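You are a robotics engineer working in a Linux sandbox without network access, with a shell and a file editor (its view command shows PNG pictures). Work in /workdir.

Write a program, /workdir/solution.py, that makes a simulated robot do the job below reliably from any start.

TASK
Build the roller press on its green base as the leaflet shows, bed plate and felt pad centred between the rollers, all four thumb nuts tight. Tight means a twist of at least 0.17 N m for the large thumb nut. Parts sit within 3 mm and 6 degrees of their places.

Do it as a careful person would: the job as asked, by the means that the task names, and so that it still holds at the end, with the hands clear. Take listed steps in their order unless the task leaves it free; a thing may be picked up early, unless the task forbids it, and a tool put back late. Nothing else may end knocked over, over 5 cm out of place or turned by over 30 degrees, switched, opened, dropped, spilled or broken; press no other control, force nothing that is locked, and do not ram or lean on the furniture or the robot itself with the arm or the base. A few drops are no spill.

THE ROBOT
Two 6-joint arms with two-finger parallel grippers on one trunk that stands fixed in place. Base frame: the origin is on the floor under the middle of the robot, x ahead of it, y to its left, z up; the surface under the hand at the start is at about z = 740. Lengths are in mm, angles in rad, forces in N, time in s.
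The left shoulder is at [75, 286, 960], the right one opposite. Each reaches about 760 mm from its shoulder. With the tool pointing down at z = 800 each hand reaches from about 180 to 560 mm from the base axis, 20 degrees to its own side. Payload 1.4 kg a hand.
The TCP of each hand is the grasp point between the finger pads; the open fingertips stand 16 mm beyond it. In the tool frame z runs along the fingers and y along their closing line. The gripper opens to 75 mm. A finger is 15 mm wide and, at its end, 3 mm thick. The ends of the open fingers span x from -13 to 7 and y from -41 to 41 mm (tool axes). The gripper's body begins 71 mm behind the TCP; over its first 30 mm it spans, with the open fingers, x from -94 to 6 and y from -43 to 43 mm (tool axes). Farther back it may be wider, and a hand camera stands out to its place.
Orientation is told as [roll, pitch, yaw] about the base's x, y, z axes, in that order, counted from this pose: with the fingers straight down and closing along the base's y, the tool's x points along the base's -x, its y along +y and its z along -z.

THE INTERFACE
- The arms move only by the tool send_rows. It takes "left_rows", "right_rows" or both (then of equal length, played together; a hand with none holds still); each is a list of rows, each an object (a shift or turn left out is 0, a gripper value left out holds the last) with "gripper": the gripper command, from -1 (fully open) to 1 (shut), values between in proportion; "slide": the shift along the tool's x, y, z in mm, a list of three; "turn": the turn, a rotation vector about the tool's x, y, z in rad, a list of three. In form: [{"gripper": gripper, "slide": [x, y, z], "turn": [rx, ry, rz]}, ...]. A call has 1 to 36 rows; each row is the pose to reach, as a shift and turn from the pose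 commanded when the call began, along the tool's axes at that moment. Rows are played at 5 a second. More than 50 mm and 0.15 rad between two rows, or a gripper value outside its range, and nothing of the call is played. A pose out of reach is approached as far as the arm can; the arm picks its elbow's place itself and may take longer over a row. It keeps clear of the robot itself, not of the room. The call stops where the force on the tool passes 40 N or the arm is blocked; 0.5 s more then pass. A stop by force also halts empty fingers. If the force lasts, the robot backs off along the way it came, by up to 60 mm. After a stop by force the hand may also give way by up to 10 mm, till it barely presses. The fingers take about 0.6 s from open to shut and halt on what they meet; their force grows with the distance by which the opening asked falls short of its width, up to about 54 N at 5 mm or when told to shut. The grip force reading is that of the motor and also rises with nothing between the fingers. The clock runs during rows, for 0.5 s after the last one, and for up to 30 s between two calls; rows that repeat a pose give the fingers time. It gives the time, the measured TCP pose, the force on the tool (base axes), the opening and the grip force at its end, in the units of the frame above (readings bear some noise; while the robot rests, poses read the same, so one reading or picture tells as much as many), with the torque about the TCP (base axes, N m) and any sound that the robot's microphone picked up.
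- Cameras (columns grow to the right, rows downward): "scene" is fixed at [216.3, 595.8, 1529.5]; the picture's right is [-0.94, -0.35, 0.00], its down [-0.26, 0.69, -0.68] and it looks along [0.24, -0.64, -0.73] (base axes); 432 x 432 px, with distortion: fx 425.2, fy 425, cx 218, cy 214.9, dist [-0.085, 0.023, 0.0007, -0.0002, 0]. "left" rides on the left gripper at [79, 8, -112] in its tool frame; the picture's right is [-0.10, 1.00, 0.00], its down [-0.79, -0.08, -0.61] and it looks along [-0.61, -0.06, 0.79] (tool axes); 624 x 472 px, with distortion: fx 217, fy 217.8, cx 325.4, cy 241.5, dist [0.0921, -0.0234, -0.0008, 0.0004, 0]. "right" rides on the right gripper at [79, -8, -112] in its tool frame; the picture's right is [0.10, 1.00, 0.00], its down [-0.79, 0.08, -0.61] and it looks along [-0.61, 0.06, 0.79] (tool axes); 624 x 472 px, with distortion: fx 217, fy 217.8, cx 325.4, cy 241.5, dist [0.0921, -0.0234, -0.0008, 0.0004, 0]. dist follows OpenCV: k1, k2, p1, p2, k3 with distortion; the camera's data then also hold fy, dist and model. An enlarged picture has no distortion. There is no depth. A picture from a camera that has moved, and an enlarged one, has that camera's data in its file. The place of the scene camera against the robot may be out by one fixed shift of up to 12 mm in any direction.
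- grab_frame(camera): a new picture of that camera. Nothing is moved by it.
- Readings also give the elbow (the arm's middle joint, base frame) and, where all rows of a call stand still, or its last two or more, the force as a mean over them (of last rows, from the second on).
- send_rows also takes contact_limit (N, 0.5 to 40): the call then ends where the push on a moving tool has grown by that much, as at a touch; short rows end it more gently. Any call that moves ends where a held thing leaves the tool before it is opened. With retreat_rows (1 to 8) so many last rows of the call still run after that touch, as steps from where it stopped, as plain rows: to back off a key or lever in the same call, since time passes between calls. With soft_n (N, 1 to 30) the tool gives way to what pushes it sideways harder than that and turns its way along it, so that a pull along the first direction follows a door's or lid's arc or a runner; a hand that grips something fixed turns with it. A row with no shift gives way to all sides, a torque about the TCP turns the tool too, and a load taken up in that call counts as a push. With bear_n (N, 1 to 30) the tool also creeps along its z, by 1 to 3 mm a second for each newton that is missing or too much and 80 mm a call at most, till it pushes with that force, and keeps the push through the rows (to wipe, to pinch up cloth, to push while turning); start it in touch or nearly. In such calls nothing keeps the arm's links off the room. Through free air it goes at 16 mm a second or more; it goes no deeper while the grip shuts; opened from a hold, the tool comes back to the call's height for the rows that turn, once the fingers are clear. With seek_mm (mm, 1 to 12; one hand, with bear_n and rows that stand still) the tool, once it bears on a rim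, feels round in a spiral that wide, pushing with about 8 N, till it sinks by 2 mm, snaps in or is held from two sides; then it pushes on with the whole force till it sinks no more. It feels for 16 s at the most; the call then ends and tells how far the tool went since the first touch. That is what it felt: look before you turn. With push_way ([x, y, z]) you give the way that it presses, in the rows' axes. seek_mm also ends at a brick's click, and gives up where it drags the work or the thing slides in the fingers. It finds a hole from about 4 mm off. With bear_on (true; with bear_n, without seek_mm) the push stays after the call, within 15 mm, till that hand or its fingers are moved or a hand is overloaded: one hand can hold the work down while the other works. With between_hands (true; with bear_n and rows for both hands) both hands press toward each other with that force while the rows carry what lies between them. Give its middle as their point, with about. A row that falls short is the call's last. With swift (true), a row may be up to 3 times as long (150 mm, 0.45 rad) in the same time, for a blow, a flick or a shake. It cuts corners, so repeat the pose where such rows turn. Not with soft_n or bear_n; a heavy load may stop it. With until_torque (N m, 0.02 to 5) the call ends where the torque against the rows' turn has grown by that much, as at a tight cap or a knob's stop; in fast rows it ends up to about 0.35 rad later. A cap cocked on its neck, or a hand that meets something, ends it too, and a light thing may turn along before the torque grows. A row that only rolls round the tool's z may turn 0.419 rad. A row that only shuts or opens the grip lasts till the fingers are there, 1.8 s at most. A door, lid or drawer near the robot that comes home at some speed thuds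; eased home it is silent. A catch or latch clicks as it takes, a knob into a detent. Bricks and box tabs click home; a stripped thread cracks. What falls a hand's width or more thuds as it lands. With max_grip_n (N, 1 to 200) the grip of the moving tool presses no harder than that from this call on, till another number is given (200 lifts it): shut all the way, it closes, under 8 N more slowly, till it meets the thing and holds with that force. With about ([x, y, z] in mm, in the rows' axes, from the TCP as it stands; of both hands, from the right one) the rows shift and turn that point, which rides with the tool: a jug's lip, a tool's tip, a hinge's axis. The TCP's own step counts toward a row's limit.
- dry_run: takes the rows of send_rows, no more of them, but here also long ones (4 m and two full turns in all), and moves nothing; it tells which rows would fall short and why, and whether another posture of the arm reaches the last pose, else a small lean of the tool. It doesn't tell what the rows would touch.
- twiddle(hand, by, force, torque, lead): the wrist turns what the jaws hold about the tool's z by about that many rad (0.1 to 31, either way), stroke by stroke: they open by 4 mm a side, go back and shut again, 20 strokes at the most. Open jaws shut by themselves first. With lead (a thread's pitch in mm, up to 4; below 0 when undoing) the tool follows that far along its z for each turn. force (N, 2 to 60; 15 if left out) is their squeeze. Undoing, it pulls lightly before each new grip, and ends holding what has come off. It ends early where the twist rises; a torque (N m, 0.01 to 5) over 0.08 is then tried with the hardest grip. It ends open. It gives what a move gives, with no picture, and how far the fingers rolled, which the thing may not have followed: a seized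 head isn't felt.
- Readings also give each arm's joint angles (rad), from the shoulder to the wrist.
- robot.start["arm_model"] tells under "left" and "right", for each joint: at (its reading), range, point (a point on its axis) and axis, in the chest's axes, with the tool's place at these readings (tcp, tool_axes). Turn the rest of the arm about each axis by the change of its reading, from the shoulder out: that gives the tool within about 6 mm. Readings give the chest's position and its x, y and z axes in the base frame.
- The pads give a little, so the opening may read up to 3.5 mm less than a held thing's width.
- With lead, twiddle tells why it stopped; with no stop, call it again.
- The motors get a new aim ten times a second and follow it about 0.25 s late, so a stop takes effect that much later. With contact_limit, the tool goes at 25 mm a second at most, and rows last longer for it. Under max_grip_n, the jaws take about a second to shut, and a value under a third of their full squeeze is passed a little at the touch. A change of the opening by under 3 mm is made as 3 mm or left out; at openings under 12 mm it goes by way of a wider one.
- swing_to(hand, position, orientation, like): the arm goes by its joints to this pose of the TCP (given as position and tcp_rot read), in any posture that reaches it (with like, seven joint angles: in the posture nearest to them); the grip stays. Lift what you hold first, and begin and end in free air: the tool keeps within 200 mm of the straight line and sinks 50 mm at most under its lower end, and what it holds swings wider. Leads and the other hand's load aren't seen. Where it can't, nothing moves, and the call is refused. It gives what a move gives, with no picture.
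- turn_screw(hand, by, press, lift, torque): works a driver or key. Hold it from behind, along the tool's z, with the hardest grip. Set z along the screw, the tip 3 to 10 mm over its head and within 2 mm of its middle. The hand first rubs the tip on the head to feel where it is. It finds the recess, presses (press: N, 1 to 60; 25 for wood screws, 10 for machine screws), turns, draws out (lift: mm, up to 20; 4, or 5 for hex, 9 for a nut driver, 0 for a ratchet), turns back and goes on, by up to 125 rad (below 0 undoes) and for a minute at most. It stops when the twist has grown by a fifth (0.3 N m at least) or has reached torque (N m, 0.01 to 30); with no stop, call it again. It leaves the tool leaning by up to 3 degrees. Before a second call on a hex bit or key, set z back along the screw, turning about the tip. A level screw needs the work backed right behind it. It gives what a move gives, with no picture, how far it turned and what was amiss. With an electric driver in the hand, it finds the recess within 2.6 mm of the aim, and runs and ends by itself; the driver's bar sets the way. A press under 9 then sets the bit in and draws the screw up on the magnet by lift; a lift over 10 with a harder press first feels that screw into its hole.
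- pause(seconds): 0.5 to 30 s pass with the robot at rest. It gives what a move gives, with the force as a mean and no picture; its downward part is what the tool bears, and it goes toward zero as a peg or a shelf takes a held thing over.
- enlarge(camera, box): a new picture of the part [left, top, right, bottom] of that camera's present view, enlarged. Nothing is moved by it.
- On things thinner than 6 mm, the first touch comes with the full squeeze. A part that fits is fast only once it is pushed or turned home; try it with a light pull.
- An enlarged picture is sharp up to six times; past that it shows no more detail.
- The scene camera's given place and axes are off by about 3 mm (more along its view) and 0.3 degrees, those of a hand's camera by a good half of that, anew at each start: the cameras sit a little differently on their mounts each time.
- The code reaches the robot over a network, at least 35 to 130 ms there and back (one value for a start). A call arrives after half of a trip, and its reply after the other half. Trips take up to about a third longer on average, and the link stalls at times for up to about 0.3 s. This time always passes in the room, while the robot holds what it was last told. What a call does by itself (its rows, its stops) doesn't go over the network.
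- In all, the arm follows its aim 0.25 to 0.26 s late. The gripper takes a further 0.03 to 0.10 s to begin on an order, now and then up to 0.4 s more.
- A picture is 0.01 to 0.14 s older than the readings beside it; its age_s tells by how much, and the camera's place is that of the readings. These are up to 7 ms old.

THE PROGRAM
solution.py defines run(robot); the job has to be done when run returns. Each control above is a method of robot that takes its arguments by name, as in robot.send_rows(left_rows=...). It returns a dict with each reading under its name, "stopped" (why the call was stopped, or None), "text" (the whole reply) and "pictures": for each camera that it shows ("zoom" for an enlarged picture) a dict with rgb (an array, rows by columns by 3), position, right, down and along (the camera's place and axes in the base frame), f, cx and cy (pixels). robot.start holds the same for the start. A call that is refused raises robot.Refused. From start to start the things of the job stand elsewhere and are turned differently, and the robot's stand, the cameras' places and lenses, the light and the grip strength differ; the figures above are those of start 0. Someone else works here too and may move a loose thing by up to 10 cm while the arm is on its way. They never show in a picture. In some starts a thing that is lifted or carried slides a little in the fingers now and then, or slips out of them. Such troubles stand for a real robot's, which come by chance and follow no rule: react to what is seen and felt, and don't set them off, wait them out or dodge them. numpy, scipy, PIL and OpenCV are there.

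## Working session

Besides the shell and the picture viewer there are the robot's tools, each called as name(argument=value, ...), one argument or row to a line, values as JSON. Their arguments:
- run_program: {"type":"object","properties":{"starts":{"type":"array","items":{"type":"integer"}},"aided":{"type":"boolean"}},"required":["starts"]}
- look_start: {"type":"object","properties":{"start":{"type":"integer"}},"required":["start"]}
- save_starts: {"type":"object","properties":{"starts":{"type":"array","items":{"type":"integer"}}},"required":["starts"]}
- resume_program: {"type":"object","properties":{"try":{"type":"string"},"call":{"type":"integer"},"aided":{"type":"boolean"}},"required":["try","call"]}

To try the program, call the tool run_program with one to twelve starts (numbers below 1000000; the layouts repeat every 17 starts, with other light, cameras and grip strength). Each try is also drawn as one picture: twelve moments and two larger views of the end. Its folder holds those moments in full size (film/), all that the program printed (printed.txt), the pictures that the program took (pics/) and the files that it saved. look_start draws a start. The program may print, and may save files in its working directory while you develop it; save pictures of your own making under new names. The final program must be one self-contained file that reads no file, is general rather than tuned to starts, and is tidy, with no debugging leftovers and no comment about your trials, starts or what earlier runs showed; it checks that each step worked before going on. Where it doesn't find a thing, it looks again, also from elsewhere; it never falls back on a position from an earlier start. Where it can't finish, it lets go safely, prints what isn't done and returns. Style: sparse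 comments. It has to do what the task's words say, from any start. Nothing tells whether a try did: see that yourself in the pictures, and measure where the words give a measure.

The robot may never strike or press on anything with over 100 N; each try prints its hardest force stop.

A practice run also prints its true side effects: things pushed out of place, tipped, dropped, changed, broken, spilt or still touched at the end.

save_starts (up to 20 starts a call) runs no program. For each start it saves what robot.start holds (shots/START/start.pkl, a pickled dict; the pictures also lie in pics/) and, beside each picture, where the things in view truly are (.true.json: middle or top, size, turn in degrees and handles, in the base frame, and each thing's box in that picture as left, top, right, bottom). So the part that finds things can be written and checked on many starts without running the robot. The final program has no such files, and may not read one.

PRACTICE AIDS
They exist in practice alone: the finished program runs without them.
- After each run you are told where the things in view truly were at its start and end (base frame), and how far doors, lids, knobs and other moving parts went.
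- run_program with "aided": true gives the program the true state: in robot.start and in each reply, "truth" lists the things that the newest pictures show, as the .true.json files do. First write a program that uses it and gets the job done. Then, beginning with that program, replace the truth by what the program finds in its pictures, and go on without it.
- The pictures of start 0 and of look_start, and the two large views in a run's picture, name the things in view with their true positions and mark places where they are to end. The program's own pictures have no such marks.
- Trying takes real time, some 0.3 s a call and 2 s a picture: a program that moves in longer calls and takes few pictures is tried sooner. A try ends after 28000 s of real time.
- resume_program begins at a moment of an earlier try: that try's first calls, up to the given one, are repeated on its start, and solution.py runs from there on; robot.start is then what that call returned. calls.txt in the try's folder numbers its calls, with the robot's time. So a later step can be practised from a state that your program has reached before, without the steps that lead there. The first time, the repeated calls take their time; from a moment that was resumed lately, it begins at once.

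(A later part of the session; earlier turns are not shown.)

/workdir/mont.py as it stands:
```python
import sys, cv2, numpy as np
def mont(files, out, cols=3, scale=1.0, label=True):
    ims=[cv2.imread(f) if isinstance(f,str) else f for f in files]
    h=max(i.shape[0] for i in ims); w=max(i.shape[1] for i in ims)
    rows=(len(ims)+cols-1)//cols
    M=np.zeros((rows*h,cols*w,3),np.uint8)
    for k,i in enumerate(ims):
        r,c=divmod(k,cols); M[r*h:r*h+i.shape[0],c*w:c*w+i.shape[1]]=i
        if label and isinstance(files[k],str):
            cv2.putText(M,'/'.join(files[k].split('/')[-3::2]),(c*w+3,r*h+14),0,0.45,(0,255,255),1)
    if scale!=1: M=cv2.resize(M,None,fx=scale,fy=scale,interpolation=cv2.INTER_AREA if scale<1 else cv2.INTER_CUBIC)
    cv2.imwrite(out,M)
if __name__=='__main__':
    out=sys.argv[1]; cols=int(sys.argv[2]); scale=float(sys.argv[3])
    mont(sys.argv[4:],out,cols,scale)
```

run_program(
  starts=[0,2,12,14,16,15,4,7,8,9,11],
  aided=true,
)

```text
start 0: the program ran to its end; ended at 2560 s after 1368 calls; force stops 0; side effects: none; picture: runs/044_start0/film.png
truly, at the start (base frame, mm): green press base middle [555.0, -10.0, 808.0], turned -90.0 degrees; black saddle middle [328.0, 44.0, 747.0], turned 87.0 degrees; brass saddle middle [395.0, 280.0, 759.0], turned -90.0 degrees; red bar middle [395.0, -190.0, 754.0], turned -90.0 degrees; black saddle middle [334.0, 269.0, 762.0], turned 20.0 degrees; brass saddle middle [426.0, 285.0, 759.0], turned -90.0 degrees; red bar middle [465.0, -168.0, 754.0], turned 89.0 degrees; drive roller middle [570.0, 176.0, 773.0], turned -90.0 degrees; press bed plate middle [620.0, -275.0, 761.0], turned -90.0 degrees; hard felt pad middle [528.0, -250.0, 759.0],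 turned -90.0 degrees; plain steel roller middle [570.0, 269.0, 773.0], turned -90.0 degrees; white spacer middle [499.0, -386.0, 761.0], turned 40.0 degrees; white spacer middle [441.0, -418.0, 752.0], turned -41.0 degrees; white spacer middle [467.0, -379.0, 761.0], turned 165.0 degrees; white spacer middle [681.0, -317.0, 752.0], turned -172.0 degrees; large thumb nut middle [404.0, 88.0, 756.0], turned 170.0 degrees
truly, at the end (base frame, mm): green press base middle [428.0, 50.0, 808.0], turned -91.0 degrees; black saddle middle [386.0, 51.0, 779.0], turned -91.0 degrees; brass saddle middle [386.0, 50.0, 829.0], turned -92.0 degrees; red bar middle [470.0, 49.0, 844.0], turned -92.0 degrees; black saddle middle [470.0, 50.0, 779.0], turned 89.0 degrees; brass saddle middle [471.0, 49.0, 829.0], turned 89.0 degrees; red bar middle [386.0, 50.0, 844.0], turned 88.0 degrees; drive roller middle [428.0, 50.0, 789.0], turned -91.0 degrees; press bed plate middle [428.0, 50.0, 808.0], turned -91.0 degrees; hard felt pad middle [428.0, 50.0, 814.0], turned -92.0 degrees; plain steel roller middle [427.0, 50.0, 831.0], turned -91.0 degrees; white spacer middle [471.0, 76.0, 807.0], turned 39.0 degrees; white spacer middle [470.0, 23.0, 807.0], turned -7.0 degrees; white spacer middle [386.0, 24.0, 807.0], turned -106.0 degrees; white spacer middle [387.0, 76.0, 807.0], turned -152.0 degrees; large thumb nut middle [470.0, 23.0, 856.0], turned -79.0 degrees

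start 2: the program ran to its end; ended at 2113 s after 1169 calls; force stops 0; side effects: none; picture: runs/044_start2/film.png
truly, at the start (base frame, mm): green press base middle [555.0, 40.0, 808.0], turned -90.0 degrees; black saddle middle [406.0, 216.0, 765.0], turned -177.0 degrees; brass saddle middle [357.0, 375.0, 759.0], turned 33.0 degrees; red bar middle [395.0, -140.0, 754.0], turned -90.0 degrees; black saddle middle [365.0, 115.0, 765.0], turned -86.0 degrees; brass saddle middle [457.0, 393.0, 759.0], turned -9.0 degrees; red bar middle [461.0, -164.0, 754.0], turned -60.0 degrees; drive roller middle [570.0, 226.0, 773.0], turned -90.0 degrees; press bed plate middle [620.0, -225.0, 761.0], turned -90.0 degrees; hard felt pad middle [528.0, -200.0, 759.0], turned -90.0 degrees; plain steel roller middle [570.0, 319.0, 773.0], turned -90.0 degrees; white spacer middle [427.0, -241.0, 761.0], turned -157.0 degrees; white spacer middle [460.0, -244.0, 761.0], turned -101.0 degrees; white spacer middle [693.0, -292.0, 752.0], turned 36.0 degrees; white spacer middle [518.0, -290.0, 761.0], turned -45.0 degrees; large thumb nut middle [405.0, 127.0, 756.0], turned -90.0 degrees
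truly, at the end (base frame, mm): green press base middle [421.0, 57.0, 808.0], turned -90.0 degrees; black saddle middle [378.0, 58.0, 779.0], turned 90.0 degrees; brass saddle middle [463.0, 57.0, 829.0], turned 90.0 degrees; red bar middle [463.0, 57.0, 844.0], turned -91.0 degrees; black saddle middle [462.0, 57.0, 779.0], turned -91.0 degrees; brass saddle middle [379.0, 57.0, 829.0], turned -91.0 degrees; red bar middle [379.0, 57.0, 844.0], turned -92.0 degrees; drive roller middle [420.0, 58.0, 789.0], turned -90.0 degrees; press bed plate middle [420.0, 56.0, 808.0], turned -90.0 degrees; hard felt pad middle [420.0, 56.0, 814.0], turned -91.0 degrees; plain steel roller middle [419.0, 57.0, 831.0], turned -90.0 degrees; white spacer middle [378.0, 31.0, 807.0], turned 35.0 degrees; white spacer middle [463.0, 83.0, 807.0], turned -98.0 degrees; white spacer middle [379.0, 84.0, 807.0], turned 22.0 degrees; white spacer middle [463.0, 30.0, 807.0], turned -12.0 degrees; large thumb nut middle [463.0, 31.0, 856.0], turned -63.0 degrees

start 12: the program ran to its end; ended at 2359 s after 1244 calls; force stops 0; side effects: none; picture: runs/044_start12/film.png
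truly, at the start (base frame, mm): green press base middle [555.0, 90.0, 808.0], turned -90.0 degrees; black saddle middle [331.0, 172.0, 761.0], turned -56.0 degrees; brass saddle middle [369.0, 416.0, 759.0], turned -161.0 degrees; red bar middle [395.0, -90.0, 754.0], turned -90.0 degrees; black saddle middle [322.0, 289.0, 747.0], turned -107.0 degrees; brass saddle middle [447.0, 380.0, 759.0], turned -90.0 degrees; red bar middle [665.0, 67.0, 754.0], turned 165.0 degrees; drive roller middle [570.0, 276.0, 773.0], turned -90.0 degrees; press bed plate middle [620.0, -175.0, 761.0], turned -90.0 degrees; hard felt pad middle [528.0, -150.0, 759.0], turned -90.0 degrees; plain steel roller middle [570.0, 369.0, 773.0], turned -90.0 degrees; white spacer middle [570.0, -265.0, 761.0], turned 22.0 degrees; white spacer middle [464.0, -199.0, 761.0], turned -30.0 degrees; white spacer middle [408.0, -283.0, 761.0], turned 148.0 degrees; white spacer middle [526.0, -243.0, 761.0], turned -127.0 degrees; large thumb nut middle [405.0, 177.0, 756.0], turned -90.0 degrees
truly, at the end (base frame, mm): green press base middle [443.0, 78.0, 808.0], turned -91.0 degrees; black saddle middle [486.0, 78.0, 779.0], turned 90.0 degrees; brass saddle middle [401.0, 79.0, 829.0], turned 89.0 degrees; red bar middle [485.0, 77.0, 850.0], turned -91.0 degrees; black saddle middle [401.0, 78.0, 779.0], turned -90.0 degrees; brass saddle middle [486.0, 78.0, 829.0], turned -91.0 degrees; red bar middle [401.0, 78.0, 844.0], turned 89.0 degrees; drive roller middle [441.0, 77.0, 789.0], turned -91.0 degrees; press bed plate middle [443.0, 76.0, 808.0], turned -90.0 degrees; hard felt pad middle [444.0, 76.0, 814.0], turned -91.0 degrees; plain steel roller middle [445.0, 78.0,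 831.0], turned -91.0 degrees; white spacer middle [486.0, 103.0, 807.0], turned 155.0 degrees; white spacer middle [401.0, 104.0, 807.0], turned -4.0 degrees; white spacer middle [485.0, 51.0, 807.0], turned -170.0 degrees; white spacer middle [401.0, 53.0, 807.0], turned -82.0 degrees; large thumb nut middle [391.0, 344.0, 756.0], turned 149.0 degrees

start 14: the program ran to its end; ended at 2366 s after 1223 calls; force stops 0; side effects: none; picture: runs/044_start14/film.png
truly, at the start (base frame, mm): green press base middle [555.0, 140.0, 808.0], turned -90.0 degrees; black saddle middle [342.0, 219.0, 764.0], turned 164.0 degrees; brass saddle middle [341.0, 454.0, 756.0], turned 109.0 degrees; red bar middle [698.0, -46.0, 745.0], turned -93.0 degrees; black saddle middle [339.0, 385.0, 763.0], turned -14.0 degrees; brass saddle middle [435.0, 467.0, 759.0], turned -99.0 degrees; red bar middle [389.0, -57.0, 754.0], turned 27.0 degrees; drive roller middle [570.0, 326.0, 773.0], turned -90.0 degrees; press bed plate middle [620.0, -125.0, 761.0], turned -90.0 degrees; hard felt pad middle [528.0, -100.0, 759.0], turned -90.0 degrees; plain steel roller middle [570.0, 419.0, 773.0], turned -90.0 degrees; white spacer middle [373.0, -256.0, 761.0], turned -174.0 degrees; white spacer middle [425.0, -183.0, 761.0], turned -152.0 degrees; white spacer middle [524.0, -185.0, 761.0], turned 163.0 degrees; white spacer middle [681.0, -136.0, 752.0], turned 161.0 degrees; large thumb nut middle [425.0, 240.0, 756.0], turned 59.0 degrees
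truly, at the end (base frame, mm): green press base middle [429.0, 89.0, 808.0], turned -89.0 degrees; black saddle middle [386.0, 89.0, 779.0], turned 90.0 degrees; brass saddle middle [387.0, 89.0, 829.0], turned 91.0 degrees; red bar middle [387.0, 88.0, 844.0], turned 90.0 degrees; black saddle middle [471.0, 89.0, 779.0], turned 90.0 degrees; brass saddle middle [471.0, 90.0, 829.0], turned -89.0 degrees; red bar middle [472.0, 89.0, 844.0], turned 90.0 degrees; drive roller middle [428.0, 89.0, 789.0], turned -90.0 degrees; press bed plate middle [428.0, 89.0, 808.0], turned -90.0 degrees; hard felt pad middle [428.0, 88.0, 814.0], turned -90.0 degrees; plain steel roller middle [428.0, 89.0, 831.0], turned -89.0 degrees; white spacer middle [471.0, 63.0, 807.0], turned -142.0 degrees; white spacer middle [470.0, 115.0, 807.0], turned -106.0 degrees; white spacer middle [388.0, 63.0, 807.0], turned -151.0 degrees; white spacer middle [387.0, 114.0, 807.0], turned 146.0 degrees; large thumb nut middle [471.0, 63.0, 856.0], turned 63.0 degrees

start 16: the program ran to its end; ended at 2262 s after 1225 calls; force stops 0; side effects: none; picture: runs/044_start16/film.png
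truly, at the start (base frame, mm): green press base middle [555.0, 40.0, 808.0], turned -90.0 degrees; black saddle middle [331.0, 163.0, 762.0], turned -144.0 degrees; brass saddle middle [392.0, 371.0, 759.0], turned -91.0 degrees; red bar middle [381.0, -160.0, 754.0], turned -97.0 degrees; black saddle middle [321.0, -50.0, 747.0], turned -70.0 degrees; brass saddle middle [454.0, 354.0, 759.0], turned 60.0 degrees; red bar middle [494.0, -111.0, 754.0], turned -176.0 degrees; drive roller middle [570.0, 226.0, 773.0], turned -90.0 degrees; press bed plate middle [620.0, -225.0, 761.0], turned -90.0 degrees; hard felt pad middle [528.0, -200.0, 759.0], turned -90.0 degrees; plain steel roller middle [570.0, 319.0, 773.0], turned -90.0 degrees; white spacer middle [368.0, -318.0, 761.0], turned -50.0 degrees; white spacer middle [432.0, -241.0, 761.0], turned -106.0 degrees; white spacer middle [538.0, -293.0, 761.0], turned 175.0 degrees; white spacer middle [500.0, -332.0, 761.0], turned 154.0 degrees; large thumb nut middle [405.0, 127.0, 756.0], turned -90.0 degrees
truly, at the end (base frame, mm): green press base middle [421.0, 41.0, 808.0], turned -90.0 degrees; black saddle middle [463.0, 41.0, 779.0], turned -91.0 degrees; brass saddle middle [464.0, 41.0, 829.0], turned -91.0 degrees; red bar middle [463.0, 40.0, 844.0], turned -91.0 degrees; black saddle middle [379.0, 41.0, 779.0], turned 90.0 degrees; brass saddle middle [379.0, 41.0, 829.0], turned -92.0 degrees; red bar middle [379.0, 41.0, 844.0], turned -92.0 degrees; drive roller middle [421.0, 41.0, 789.0], turned -91.0 degrees; press bed plate middle [422.0, 41.0, 808.0], turned -90.0 degrees; hard felt pad middle [421.0, 41.0, 814.0], turned -90.0 degrees; plain steel roller middle [420.0, 42.0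, 831.0], turned -90.0 degrees; white spacer middle [464.0, 66.0, 807.0], turned -53.0 degrees; white spacer middle [380.0, 67.0, 807.0], turned 117.0 degrees; white spacer middle [379.0, 15.0, 807.0], turned 66.0 degrees; white spacer middle [463.0, 15.0, 807.0], turned -164.0 degrees; large thumb nut middle [463.0, 14.0, 856.0], turned 23.0 degrees

start 15: the program ran to its end; ended at 3337 s after 1871 calls; force stops 0; side effects: none; picture: runs/044_start15/film.png
truly, at the start (base frame, mm): green press base middle [508.0, 107.0, 808.0], turned 99.0 degrees; black saddle middle [287.0, 313.0, 763.0], turned 175.0 degrees; brass saddle middle [317.0, 415.0, 759.0], turned 20.0 degrees; red bar middle [350.0, -151.0, 754.0], turned 119.0 degrees; black saddle middle [262.0, 211.0, 747.0], turned -108.0 degrees; brass saddle middle [378.0, 374.0, 759.0], turned 176.0 degrees; red bar middle [630.0, 55.0, 751.0], turned 74.0 degrees; drive roller middle [520.0, 276.0, 773.0], turned -90.0 degrees; press bed plate middle [570.0, -175.0, 761.0], turned -90.0 degrees; hard felt pad middle [478.0, -150.0, 759.0], turned -90.0 degrees; plain steel roller middle [520.0, 369.0, 773.0], turned -90.0 degrees; white spacer middle [386.0, -303.0, 761.0], turned -144.0 degrees; white spacer middle [494.0, -233.0, 761.0], turned 9.0 degrees; white spacer middle [516.0, -298.0, 761.0], turned 105.0 degrees; white spacer middle [458.0, -259.0, 761.0], turned 14.0 degrees; large thumb nut middle [355.0, 177.0, 756.0], turned -90.0 degrees
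truly, at the end (base frame, mm): green press base middle [456.0, 119.0, 808.0], turned 97.0 degrees; black saddle middle [498.0, 125.0, 779.0], turned -83.0 degrees; brass saddle middle [498.0, 125.0, 829.0], turned 97.0 degrees; red bar middle [498.0, 124.0, 844.0], turned -83.0 degrees; black saddle middle [414.0, 113.0, 779.0], turned -83.0 degrees; brass saddle middle [414.0, 114.0, 829.0], turned 97.0 degrees; red bar middle [415.0, 113.0, 844.0], turned 97.0 degrees; drive roller middle [456.0, 119.0, 789.0], turned -83.0 degrees; press bed plate middle [455.0, 119.0, 808.0], turned -82.0 degrees; hard felt pad middle [456.0, 119.0, 814.0], turned -83.0 degrees; plain steel roller middle [454.0, 118.0, 831.0], turned -83.0 degrees; white spacer middle [411.0, 139.0, 807.0], turned -167.0 degrees; white spacer middle [418.0, 88.0, 807.0], turned -90.0 degrees; white spacer middle [495.0, 150.0, 807.0], turned -16.0 degrees; white spacer middle [500.0, 98.0, 807.0], turned -7.0 degrees; large thumb nut middle [411.0, 139.0, 856.0], turned 70.0 degrees

start 4: the program ran to its end; ended at 3127 s after 1742 calls; force stops 0; side effects: none; picture: runs/044_start4/film.png
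truly, at the start (base frame, mm): green press base middle [466.0, 87.0, 808.0], turned -74.0 degrees; black saddle middle [241.0, 302.0, 763.0], turned 1.0 degrees; brass saddle middle [283.0, 443.0, 759.0], turned 119.0 degrees; red bar middle [293.0, -117.0, 754.0], turned -52.0 degrees; black saddle middle [347.0, 270.0, 765.0], turned -90.0 degrees; brass saddle middle [281.0, 371.0, 759.0], turned 149.0 degrees; red bar middle [347.0, -90.0, 754.0], turned -90.0 degrees; drive roller middle [470.0, 276.0, 773.0], turned -90.0 degrees; press bed plate middle [520.0, -175.0, 761.0], turned -90.0 degrees; hard felt pad middle [428.0, -150.0, 759.0], turned -90.0 degrees; plain steel roller middle [470.0, 369.0, 773.0], turned -90.0 degrees; white spacer middle [307.0, -307.0, 761.0], turned -87.0 degrees; white spacer middle [599.0, -169.0, 752.0], turned 45.0 degrees; white spacer middle [273.0, -270.0, 761.0], turned -66.0 degrees; white spacer middle [339.0, -291.0, 761.0], turned 43.0 degrees; large thumb nut middle [305.0, 177.0, 756.0], turned -90.0 degrees
truly, at the end (base frame, mm): green press base middle [414.0, 61.0, 808.0], turned -73.0 degrees; black saddle middle [373.0, 49.0, 779.0], turned -73.0 degrees; brass saddle middle [454.0, 73.0, 829.0], turned 106.0 degrees; red bar middle [455.0, 72.0, 844.0], turned -74.0 degrees; black saddle middle [454.0, 73.0, 779.0], turned 107.0 degrees; brass saddle middle [374.0, 49.0, 829.0], turned 106.0 degrees; red bar middle [374.0, 49.0, 844.0], turned -74.0 degrees; drive roller middle [412.0, 60.0, 789.0], turned -74.0 degrees; press bed plate middle [415.0, 62.0, 808.0], turned -74.0 degrees; hard felt pad middle [415.0, 60.0, 814.0], turned -73.0 degrees; plain steel roller middle [413.0, 60.0, 831.0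], turned -73.0 degrees; white spacer middle [447.0, 98.0, 807.0], turned -45.0 degrees; white spacer middle [381.0, 24.0, 807.0], turned 43.0 degrees; white spacer middle [462.0, 48.0, 807.0], turned -2.0 degrees; large thumb nut middle [447.0, 98.0, 856.0], turned 97.0 degrees; large thumb nut middle [462.0, 48.0, 856.0], turned -15.0 degrees

start 7: the program ran to its end; ended at 3739 s after 2143 calls; force stops 0; side effects: none; picture: runs/044_start7/film.png
truly, at the start (base frame, mm): green press base middle [505.0, 190.0, 808.0], turned -90.0 degrees; black saddle middle [283.0, 369.0, 756.0], turned -88.0 degrees; brass saddle middle [318.0, 482.0, 759.0], turned -17.0 degrees; red bar middle [332.0, 32.0, 754.0], turned -12.0 degrees; black saddle middle [455.0, 577.0, 765.0], turned 41.0 degrees; brass saddle middle [397.0, 480.0, 759.0], turned -90.0 degrees; red bar middle [397.0, 10.0, 754.0], turned -90.0 degrees; drive roller middle [520.0, 376.0, 773.0], turned -90.0 degrees; press bed plate middle [570.0, -75.0, 761.0], turned -90.0 degrees; hard felt pad middle [478.0, -50.0, 759.0], turned -90.0 degrees; plain steel roller middle [520.0, 469.0, 773.0], turned -90.0 degrees; white spacer middle [485.0, -192.0, 761.0], turned 70.0 degrees; white spacer middle [501.0, -138.0, 761.0], turned 142.0 degrees; white spacer middle [353.0, -118.0, 761.0], turned 158.0 degrees; white spacer middle [379.0, -167.0, 761.0], turned 43.0 degrees; large thumb nut middle [355.0, 277.0, 756.0], turned -90.0 degrees
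truly, at the end (base frame, mm): green press base middle [450.0, 177.0, 808.0], turned -90.0 degrees; black saddle middle [491.0, 177.0, 779.0], turned -90.0 degrees; brass saddle middle [408.0, 176.0, 829.0], turned 90.0 degrees; red bar middle [492.0, 177.0, 844.0], turned 89.0 degrees; black saddle middle [407.0, 177.0, 779.0], turned -90.0 degrees; brass saddle middle [492.0, 176.0, 829.0], turned 89.0 degrees; red bar middle [408.0, 177.0, 844.0], turned -90.0 degrees; drive roller middle [449.0, 177.0, 789.0], turned -90.0 degrees; press bed plate middle [450.0, 176.0, 808.0], turned -90.0 degrees; hard felt pad middle [450.0, 176.0, 814.0], turned -89.0 degrees; plain steel roller middle [451.0, 177.0, 831.0], turned -90.0 degrees; white spacer middle [408.0, 202.0, 807.0], turned 129.0 degrees; white spacer middle [408.0, 150.0, 807.0], turned 163.0 degrees; white spacer middle [492.0, 151.0, 807.0], turned -171.0 degrees; white spacer middle [492.0, 203.0, 807.0], turned 87.0 degrees; large thumb nut middle [408.0, 202.0, 856.0], turned 65.0 degrees

start 8: the program ran to its end; ended at 2248 s after 1148 calls; force stops 0; side effects: none; picture: runs/044_start8/film.png
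truly, at the start (base frame, mm): green press base middle [455.0, 40.0, 808.0], turned -90.0 degrees; black saddle middle [230.0, 185.0, 761.0], turned 47.0 degrees; brass saddle middle [269.0, 322.0, 759.0], turned 58.0 degrees; red bar middle [295.0, -140.0, 754.0], turned -90.0 degrees; black saddle middle [434.0, 428.0, 765.0], turned 69.0 degrees; brass saddle middle [347.0, 330.0, 759.0], turned -90.0 degrees; red bar middle [585.0, -124.0, 745.0], turned 90.0 degrees; drive roller middle [470.0, 226.0, 773.0], turned -90.0 degrees; press bed plate middle [520.0, -225.0, 761.0], turned -90.0 degrees; hard felt pad middle [428.0, -200.0, 759.0], turned -90.0 degrees; plain steel roller middle [470.0, 319.0, 773.0], turned -90.0 degrees; white spacer middle [431.0, -328.0, 761.0], turned -172.0 degrees; white spacer middle [397.0, -341.0, 761.0], turned -10.0 degrees; white spacer middle [376.0, -258.0, 761.0], turned -87.0 degrees; white spacer middle [345.0, -239.0, 761.0], turned -45.0 degrees; large thumb nut middle [305.0, 127.0, 756.0], turned -90.0 degrees
truly, at the end (base frame, mm): green press base middle [401.0, 66.0, 808.0], turned -90.0 degrees; black saddle middle [442.0, 66.0, 779.0], turned 90.0 degrees; brass saddle middle [359.0, 66.0, 829.0], turned -91.0 degrees; red bar middle [443.0, 66.0, 844.0], turned -91.0 degrees; black saddle middle [358.0, 66.0, 779.0], turned -90.0 degrees; brass saddle middle [443.0, 67.0, 829.0], turned -90.0 degrees; red bar middle [359.0, 66.0, 844.0], turned -91.0 degrees; drive roller middle [399.0, 66.0, 789.0], turned -90.0 degrees; press bed plate middle [400.0, 67.0, 808.0], turned -90.0 degrees; hard felt pad middle [400.0, 65.0, 814.0], turned -89.0 degrees; plain steel roller middle [400.0, 66.0,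 831.0], turned -90.0 degrees; white spacer middle [359.0, 40.0, 807.0], turned 15.0 degrees; white spacer middle [443.0, 92.0, 807.0], turned -125.0 degrees; white spacer middle [443.0, 40.0, 807.0], turned 98.0 degrees; large thumb nut middle [359.0, 92.0, 856.0], turned -76.0 degrees; large thumb nut middle [443.0, 40.0, 856.0], turned 63.0 degrees

start 9: the program ran to its end; ended at 2160 s after 1156 calls; force stops 0; side effects: none; picture: runs/044_start9/film.png
truly, at the start (base frame, mm): green press base middle [455.0, 140.0, 808.0], turned -90.0 degrees; black saddle middle [213.0, 340.0, 747.0], turned 119.0 degrees; brass saddle middle [266.0, 461.0, 759.0], turned -89.0 degrees; red bar middle [568.0, 59.0, 754.0], turned -157.0 degrees; black saddle middle [218.0, 246.0, 747.0], turned -60.0 degrees; brass saddle middle [347.0, 430.0, 759.0], turned -90.0 degrees; red bar middle [348.0, -16.0, 754.0], turned 0.0 degrees; drive roller middle [470.0, 326.0, 773.0], turned -90.0 degrees; press bed plate middle [520.0, -125.0, 761.0], turned -90.0 degrees; hard felt pad middle [428.0, -100.0, 759.0], turned -90.0 degrees; plain steel roller middle [470.0, 419.0, 773.0], turned -90.0 degrees; white spacer middle [446.0, -245.0, 761.0], turned 133.0 degrees; white spacer middle [315.0, -163.0, 761.0], turned -36.0 degrees; white spacer middle [358.0, -193.0, 761.0], turned -32.0 degrees; white spacer middle [402.0, -191.0, 761.0], turned -150.0 degrees; large thumb nut middle [305.0, 227.0, 756.0], turned -90.0 degrees
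truly, at the end (base frame, mm): green press base middle [400.0, 114.0, 808.0], turned -90.0 degrees; black saddle middle [442.0, 114.0, 779.0], turned 90.0 degrees; brass saddle middle [357.0, 113.0, 829.0], turned 90.0 degrees; red bar middle [358.0, 114.0, 844.0], turned -91.0 degrees; black saddle middle [357.0, 114.0, 779.0], turned -90.0 degrees; brass saddle middle [442.0, 114.0, 829.0], turned -90.0 degrees; red bar middle [442.0, 114.0, 844.0], turned -90.0 degrees; drive roller middle [398.0, 114.0, 789.0], turned -90.0 degrees; press bed plate middle [399.0, 113.0, 808.0], turned -89.0 degrees; hard felt pad middle [399.0, 113.0, 814.0], turned -90.0 degrees; plain steel roller middle [399.0, 114.0, 831.0], turned -89.0 degrees; white spacer middle [358.0, 140.0, 807.0], turned 64.0 degrees; white spacer middle [442.0, 88.0, 807.0], turned -159.0 degrees; white spacer middle [442.0, 141.0, 807.0], turned 164.0 degrees; large thumb nut middle [442.0, 88.0, 856.0], turned 59.0 degrees; large thumb nut middle [358.0, 87.0, 856.0], turned -55.0 degrees

start 11: the program ran to its end; ended at 1349 s after 738 calls; force stops 0; side effects: none; picture: runs/044_start11/film.png
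truly, at the start (base frame, mm): green press base middle [455.0, 90.0, 808.0], turned -90.0 degrees; black saddle middle [237.0, 242.0, 763.0], turned -174.0 degrees; brass saddle middle [264.0, 389.0, 759.0], turned 89.0 degrees; red bar middle [303.0, -135.0, 754.0], turned 166.0 degrees; black saddle middle [218.0, 135.0, 747.0], turned -119.0 degrees; brass saddle middle [317.0, 391.0, 759.0], turned 75.0 degrees; red bar middle [411.0, -50.0, 754.0], turned -176.0 degrees; drive roller middle [470.0, 276.0, 773.0], turned -90.0 degrees; press bed plate middle [520.0, -175.0, 761.0], turned -90.0 degrees; hard felt pad middle [428.0, -150.0, 759.0], turned -90.0 degrees; plain steel roller middle [470.0, 369.0, 773.0], turned -90.0 degrees; white spacer middle [278.0, -260.0, 761.0], turned 79.0 degrees; white spacer middle [271.0, -228.0, 761.0], turned -99.0 degrees; white spacer middle [404.0, -245.0, 761.0], turned 18.0 degrees; white spacer middle [450.0, -255.0, 761.0], turned -98.0 degrees; large thumb nut middle [305.0, 177.0, 756.0], turned -90.0 degrees
truly, at the end (base frame, mm): green press base middle [398.0, 93.0, 808.0], turned -90.0 degrees; black saddle middle [440.0, 94.0, 779.0], turned -90.0 degrees; brass saddle middle [264.0, 389.0, 759.0], turned 89.0 degrees; red bar middle [303.0, -135.0, 754.0], turned 166.0 degrees; black saddle middle [356.0, 93.0, 779.0], turned 90.0 degrees; brass saddle middle [317.0, 391.0, 759.0], turned 75.0 degrees; red bar middle [411.0, -50.0, 754.0], turned -176.0 degrees; drive roller middle [399.0, 93.0, 789.0], turned -90.0 degrees; press bed plate middle [398.0, 94.0, 808.0], turned -90.0 degrees; hard felt pad middle [397.0, 92.0, 814.0], turned -91.0 degrees; plain steel roller middle [470.0, 369.0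, 773.0], turned -90.0 degrees; white spacer middle [441.0, 68.0, 807.0], turned 109.0 degrees; white spacer middle [403.0, 290.0, 761.0], turned 21.0 degrees; white spacer middle [404.0, -245.0, 761.0], turned 18.0 degrees; white spacer middle [450.0, -255.0, 761.0], turned -98.0 degrees; large thumb nut middle [305.0, 177.0, 756.0], turned -90.0 degrees
```

```bash
cd /workdir; for s in 0 2 12 14 16 15 4 7 8 9 11; do echo "== $s"; grep -h "TROUBLE\|GAVE\|DONE\|USED\|Error\|NOT FOUND\|SOUND\|DESYNC" runs/044_start$s/log.txt | cut -c1-150 | uniq -c; done
```

```text
== 0
      1  TROUBLE no free way for the right arm
      1 DONE 2547.6
      1 USED 223 s 307 MB
== 2
      1 DONE 2101.4
      1 USED 212 s 308 MB
== 12
      1  TROUBLE the black saddle does not go to its seat
      1  TROUBLE the white spacer is not in its place
      1  TROUBLE the white spacer does not go to its seat
      1  TROUBLE the white spacer lay awkwardly
      1  TROUBLE the white spacer does not go to its seat
      1  TROUBLE the red bar is not where it was
      1  TROUBLE the red bar does not go to its seat
      1  TROUBLE the base is not where it was
      3  TROUBLE the base is nowhere to be seen
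      1 GAVE UP the base is nowhere to be seen
      1 USED 322 s 303 MB
== 14
      1  TROUBLE the white spacer is not where it was
      1  TROUBLE the brass saddle is not where it was
      2  TROUBLE the red bar lay awkwardly
      1 DONE 2352.8
      1 USED 249 s 312 MB
== 16
      1  TROUBLE the large thumb nut is not where it was
      1 DONE 2250.1
      1 USED 234 s 311 MB
== 15
      1  TROUBLE the black saddle slipped out of the fingers
      1  TROUBLE the red bar lay awkwardly
      1  TROUBLE a nut does not get tight
      1 DONE 3325.4
      1 USED 332 s 305 MB
== 4
      1  TROUBLE the right arm did not get there: a pose was out of reach
      1  TROUBLE a nut does not get tight
      1 DONE 3114.3
      1 USED 236 s 315 MB
== 7
      1   DESYNC [-53.1 -11.5  24.1   7.4  -7.5 -14.3]
      1  TROUBLE the press bed plate is not to be made out
      1  TROUBLE the white spacer is not where it was
      1  TROUBLE the brass saddle does not go to its seat
      2  TROUBLE a nut does not get tight
      1 DONE 3725.1
      1   DESYNC [-61.1  25.  -15.6 -32.8 134.5  67.2]
      1 USED 281 s 309 MB
== 8
      1  TROUBLE the red bar lay awkwardly
      1 DONE 2235.2
      1 USED 253 s 312 MB
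== 9
      1  TROUBLE the black saddle slipped out of the fingers
      1  TROUBLE the fingers missed the drive roller
      1  TROUBLE the white spacer is not where it was
      1 DONE 2148.1
      1 USED 246 s 311 MB
== 11
      2  TROUBLE the base is not where it was
      9  TROUBLE the base is nowhere to be seen
      1 GAVE UP the base is nowhere to be seen
      1 USED 278 s 324 MB
```

```bash
cd /workdir; grep -n "base \|STEP\|TROUBLE\|misses" runs/044_start11/log.txt | cut -c1-130 | head -80
```

```text
3:STEP find_base  3.1
4:CHECKPOINT s0find_base call 7
5:STEP calibrate  7.0
24: misses 20.51 [464.3 101.6 749. ] 1.61
26:STEP survey  92.5
100:STEP draw_near  262.6
102:   base 0.8 [ 0.3 -0.3 -0. ] [ 0.  0. -0.]
106:   base 0.25 [ 2.9  6.7 -4.3] [ 0.004 -0.     0.007]
107:   base 0.49 [ 3.4 15.1  0.4] [-0.004  0.005  0.007]
108: TROUBLE the base is not where it was
109:STEP draw_near  280.1
114:   base 0.78 [0.5 0.1 0.4] [-0.001 -0.     0.   ]
116:   base 0.81 [ 0.8  0.5 -0.3] [ 0.003  0.001 -0.001]
120:   base 0.78 [-0.3  2.   0.3] [0.002 0.    0.004]
123:STEP deliver black saddle 338.1
131:   base 0.84 [-1.  -1.   0.8] [ 0.001 -0.001 -0.002]
147:   base 0.87 [-0.2 -1.6  0.6] [ 0.001 -0.001 -0.001]
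158:   base 0.86 [-0.  -1.5  0.1] [ 0.002 -0.002  0.001]
161:STEP deliver black saddle 412.9
195:   base 0.78 [-0.6 -1.   0.1] [ 0.002 -0.003 -0.002]
211:   base 0.8 [ 0.2 -1.6 -0.5] [ 0.001 -0.003 -0.   ]
214:STEP deliver drive roller 543.3
226:   base 0.81 [-0.5 -1.6  0.4] [-0.002  0.001 -0.001]
248:   base 0.78 [ 0.2 -1.7  0.2] [-0.     0.     0.001]
251:STEP deliver press bed plate 588.2
265:   base 0.74 [-1.  -2.9  0.4] [-0.001  0.005 -0.002]
282:   base 0.73 [-0.3 -3.2  0.8] [-0.001  0.003 -0.002]
299:   base 0.73 [ 0.  -3.   0.8] [-0.002  0.002 -0.001]
319:   base 0.78 [-1.2 -2.7  0.2] [ 0.001  0.002 -0.003]
322:STEP centre  690.7
323:   base 0.79 [-0.9 -1.5  0.1] [-0.001 -0.    -0.   ]
328:   base 0.78 [ 0.6 -1.  -0. ] [-0.    -0.002  0.   ]
341:   base 0.77 [ 0.1 -1.5 -0.2] [-0.001 -0.001  0.001]
346:STEP deliver hard felt pad 721.5
356:   base 0.72 [ 0.1 -2.4  0.5] [-0.     0.003  0.   ]
365:   base 0.74 [-0.5 -3.5  0.7] [ 0.002  0.    -0.005]
368:STEP centre  765.2
369:   base 0.8 [-0.7 -1.9  0. ] [0. 0. 0.]
377:   base 0.79 [ 0.8 -0.9  0. ] [ 0.    -0.002  0.001]
406:   base 0.82 [ 0.3 -1.5 -0.2] [-0.001 -0.002  0.001]
414:STEP deliver white spacer 810.9
428:   base 0.75 [1.2 7.4 2.5] [-0.002  0.001  0.004]
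455:   base 0.84 [ 0.1 -1.2  2.8] [-0.003 -0.    -0.001]
458:STEP deliver white spacer 915.2
474:   base 0.32 [-1.  -3.5  0.7] [ 0.002 -0.001 -0.006]
475:   base 0.31 [-5.4 -2.5  0.2] [-0.001  0.001  0.09 ]
476: TROUBLE the base is not where it was
477:STEP deliver white spacer 971.4
481: TROUBLE the base is nowhere to be seen
482:STEP deliver white spacer 1015.9
485: TROUBLE the base is nowhere to be seen
486:STEP deliver white spacer 1056.6
489: TROUBLE the base is nowhere to be seen
490:STEP deliver white spacer 1094.3
493: TROUBLE the base is nowhere to be seen
494:STEP deliver white spacer 1135.0
497: TROUBLE the base is nowhere to be seen
498:STEP deliver white spacer 1175.9
501: TROUBLE the base is nowhere to be seen
502:STEP deliver white spacer 1216.6
505: TROUBLE the base is nowhere to be seen
506:STEP deliver white spacer 1257.2
509: TROUBLE the base is nowhere to be seen
510:STEP deliver white spacer 1295.1
513: TROUBLE the base is nowhere to be seen
515:GAVE UP the base is nowhere to be seen
```

```bash
cd /workdir; for s in 0 2 12 14 16 15 4 7 8 9 11; do echo -n "$s: "; grep "^   base" runs/044_start$s/log.txt | awk '{printf "%d ", $2*100}'; echo; done; ls runs/044_start11/dbg | tail -4
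```

```text
0: 82 74 83 89 87 87 89 85 87 85 85 79 80 85 82 78 79 84 79 82 81 79 86 85 85 83 90 79 78 77 78 80 80 72 76 85 85 88 70 82 69 71 79 77 84 78 81 80 89 87 75 80 79 80 79 79 79 71 76 83 78 77 65 
2: 79 79 80 84 77 71 73 75 78 75 81 73 74 75 78 80 81 86 81 80 81 79 74 75 71 71 74 70 80 75 79 73 72 67 78 76 83 80 77 68 80 76 76 82 77 84 80 78 79 79 74 84 80 
12: 85 79 85 80 82 84 83 82 83 84 81 89 87 83 81 77 80 76 71 79 72 75 69 20 74 74 76 77 76 74 74 75 80 74 82 85 80 77 78 76 78 81 80 80 85 78 76 77 77 77 80 81 76 72 77 73 85 83 80 87 89 89 90 84 68 59 63 56 50 52 56 55 60 63 85 79 26 20 
14: 83 82 81 85 84 72 72 73 73 78 76 79 80 81 83 80 84 84 80 78 82 77 79 81 83 73 81 85 83 81 81 80 78 72 76 78 77 83 82 82 74 68 83 83 82 79 82 88 91 79 68 77 76 87 79 73 82 81 82 70 81 
16: 86 72 83 88 90 77 77 80 80 83 82 75 75 77 76 72 79 82 76 69 79 62 71 82 77 75 75 77 75 79 74 78 74 79 76 81 84 73 81 80 86 83 79 81 84 80 82 73 80 78 84 83 73 86 81 79 81 80 82 82 80 80 82 71 80 83 87 79 
15: 83 82 86 91 89 86 84 86 82 80 78 79 79 80 78 78 79 82 81 83 79 75 75 80 84 86 74 75 81 82 84 79 89 89 81 83 83 76 82 73 77 79 73 86 78 76 82 82 79 80 81 82 84 78 80 80 79 82 78 82 
4: 84 86 78 86 82 83 83 79 78 73 74 83 81 87 75 81 86 74 81 81 83 85 84 81 83 81 78 75 75 74 80 82 86 75 79 76 80 78 75 76 74 85 86 86 79 83 75 79 76 85 85 72 67 72 82 79 80 79 84 81 
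7: 87 79 87 90 91 79 81 84 80 79 80 83 85 78 81 76 81 80 79 77 87 84 77 74 71 76 74 73 71 74 75 73 72 84 85 83 84 81 84 83 81 83 83 87 83 82 83 79 81 81 88 81 79 80 89 92 81 82 91 91 69 88 87 80 57 83 83 70 60 86 
8: 83 70 85 86 87 77 76 83 81 74 76 73 75 74 74 83 77 82 67 69 77 73 72 70 66 75 79 78 75 82 80 80 82 88 85 79 83 83 83 70 75 76 72 70 69 79 84 80 82 80 77 75 76 81 82 74 80 
9: 85 77 86 90 89 80 85 82 82 88 80 81 74 79 81 78 81 80 80 82 82 83 80 84 86 84 82 84 75 85 85 83 85 85 83 77 88 85 85 80 80 83 87 86 86 86 86 81 85 82 85 82 81 80 84 83 
11: 80 25 49 78 81 78 84 87 86 78 80 81 78 74 73 73 78 79 78 77 72 74 80 79 82 75 84 32 31 
072.jpg
072.pkl
073.jpg
073.pkl
```

```bash
cd /workdir; sed -n '1,25p;100,122p;414,480p' runs/044_start11/log.txt | cut -c1-200 | grep -v "align\|step"; python mont.py tmp/m.jpg 3 0.6 runs/044_start11/dbg/00{2,3,4}.jpg runs/044_start11/dbg/07{1,2,3}.jpg
```

```text
  swing left False [ -2.8  16.3 -15.2  23.7 -13.1 -25.3]
  swing right False [ 11.1  17.6 -18.2  20.4  19.3  44.9]
STEP find_base  3.1
CHECKPOINT s0find_base call 7
STEP calibrate  7.0
    calib left 0.72
    calib left 0.66
    calib left 0.7
    calib left 0.69
    calib left 0.81
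    calib left 0.73
    calib left 0.84
    calib left 0.75
    calib left 0.78
    calib right 0.89
    calib right 0.86
    calib right 0.76
    calib right 0.77
    calib right 0.86
    calib right 0.9
    calib right 0.77
    calib right 0.78
    calib right 0.83
 misses 20.51 [464.3 101.6 749. ] 1.61
CHECKPOINT s0calibrate call 44
STEP draw_near  262.6
 site [-60.   0.]
   base 0.8 [ 0.3 -0.3 -0. ] [ 0.  0. -0.]
   base 0.25 [ 2.9  6.7 -4.3] [ 0.004 -0.     0.007]
   base 0.49 [ 3.4 15.1  0.4] [-0.004  0.005  0.007]
 TROUBLE the base is not where it was
STEP draw_near  280.1
  STOPPED a pose was out of reach [-0.4  0.6  1.7  0.6 -0.1 -0.2] ['left hand out of reach, approached as far as the arm can: row 3 (row 3: the arm would meet the other arm; short by 19.0 mm and 0.0 r
  swing right False [  0.8  -2.6 -16.9   4.   -1.3  -0.5]
  swing left False [-0.1 -0.7  3.5  5.2 -1.6 -1.8]
 site [-60.   0.]
   base 0.78 [0.5 0.1 0.4] [-0.001 -0.     0.   ]
   base 0.81 [ 0.8  0.5 -0.3] [ 0.003  0.001 -0.001]
   base 0.78 [-0.3  2.   0.3] [0.002 0.    0.004]
 slid [-58.3   1.1]
CHECKPOINT s0d call 165
STEP deliver white spacer 810.9
 plan 6.13 [ 301.4 -254.9  761.2] r w15/39 40°/2.52>40°/1.13 d0
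   refit 0.89 0.86 [ 1.1 -2.3  0.1] [0.003 0.005 0.037]
   gripped 13.7 53.1 [-0.9  0.7 -0.3] [-0.004  0.     0.004]
   held 0.98 [ 0.8  0.3 -0.1] [ 0.001  0.006 -0.001] 13.7
   held 0.87 [ 0.225  0.154 -0.03 ] [-0.    -0.004 -0.   ] 13.7
   base 0.75 [1.2 7.4 2.5] [-0.002  0.001  0.004]
   entered 1.29 -1.34 [1.1 1.2]
   WIGGLED -6.77 [0.4 1.8]
   WIGGLED again 51.4 51.22 [2.1 2.3]
   WIGGLED again 19.4 19.23 [2.1 3.6]
   WIGGLED again 0 0.81 [2.5 3.6]
   seated 0.81 [2.5 3.6] [  3. -19.   9.  17.   1.  -6.]
     TRUTH released [25. 43. 58.] 199.0 0
   base 0.84 [ 0.1 -1.2  2.8] [-0.003 -0.    -0.001]
   measure 0.86 0.66 20.96 [-0.22   0.192  0.073] [-0.001 -0.001 -0.   ]
CHECKPOINT s6 call 458
STEP deliver white spacer 915.2
 plan 7.09 [ 293.2 -223.1  761.2] l w15/39 30°/1.08>30°/1.98 d0
   refit 0.93 0.87 [-0.3 -1.   0.3] [ 0.004  0.    -0.   ]
   gripped 13.3 53.1 [ 0.2 -0.4  1.8] [ 0.019 -0.007 -0.005]
   held 0.82 [-0.1  0.5  0. ] [ 0.004  0.01  -0.001] 13.3
   held 0.83 [-0.015  0.008 -0.01 ] [ 0.001  0.007 -0.   ] 13.3
   base 0.32 [-1.  -3.5  0.7] [ 0.002 -0.001 -0.006]
   base 0.31 [-5.4 -2.5  0.2] [-0.001  0.001  0.09 ]
 TROUBLE the base is not where it was
STEP deliver white spacer 971.4
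  swing left False [-0.2  0.4  4.6  0.   1.1  1.7]
  swing right False [ 1.1  0.2  1.9  1.9  1.8 -0.8]
```

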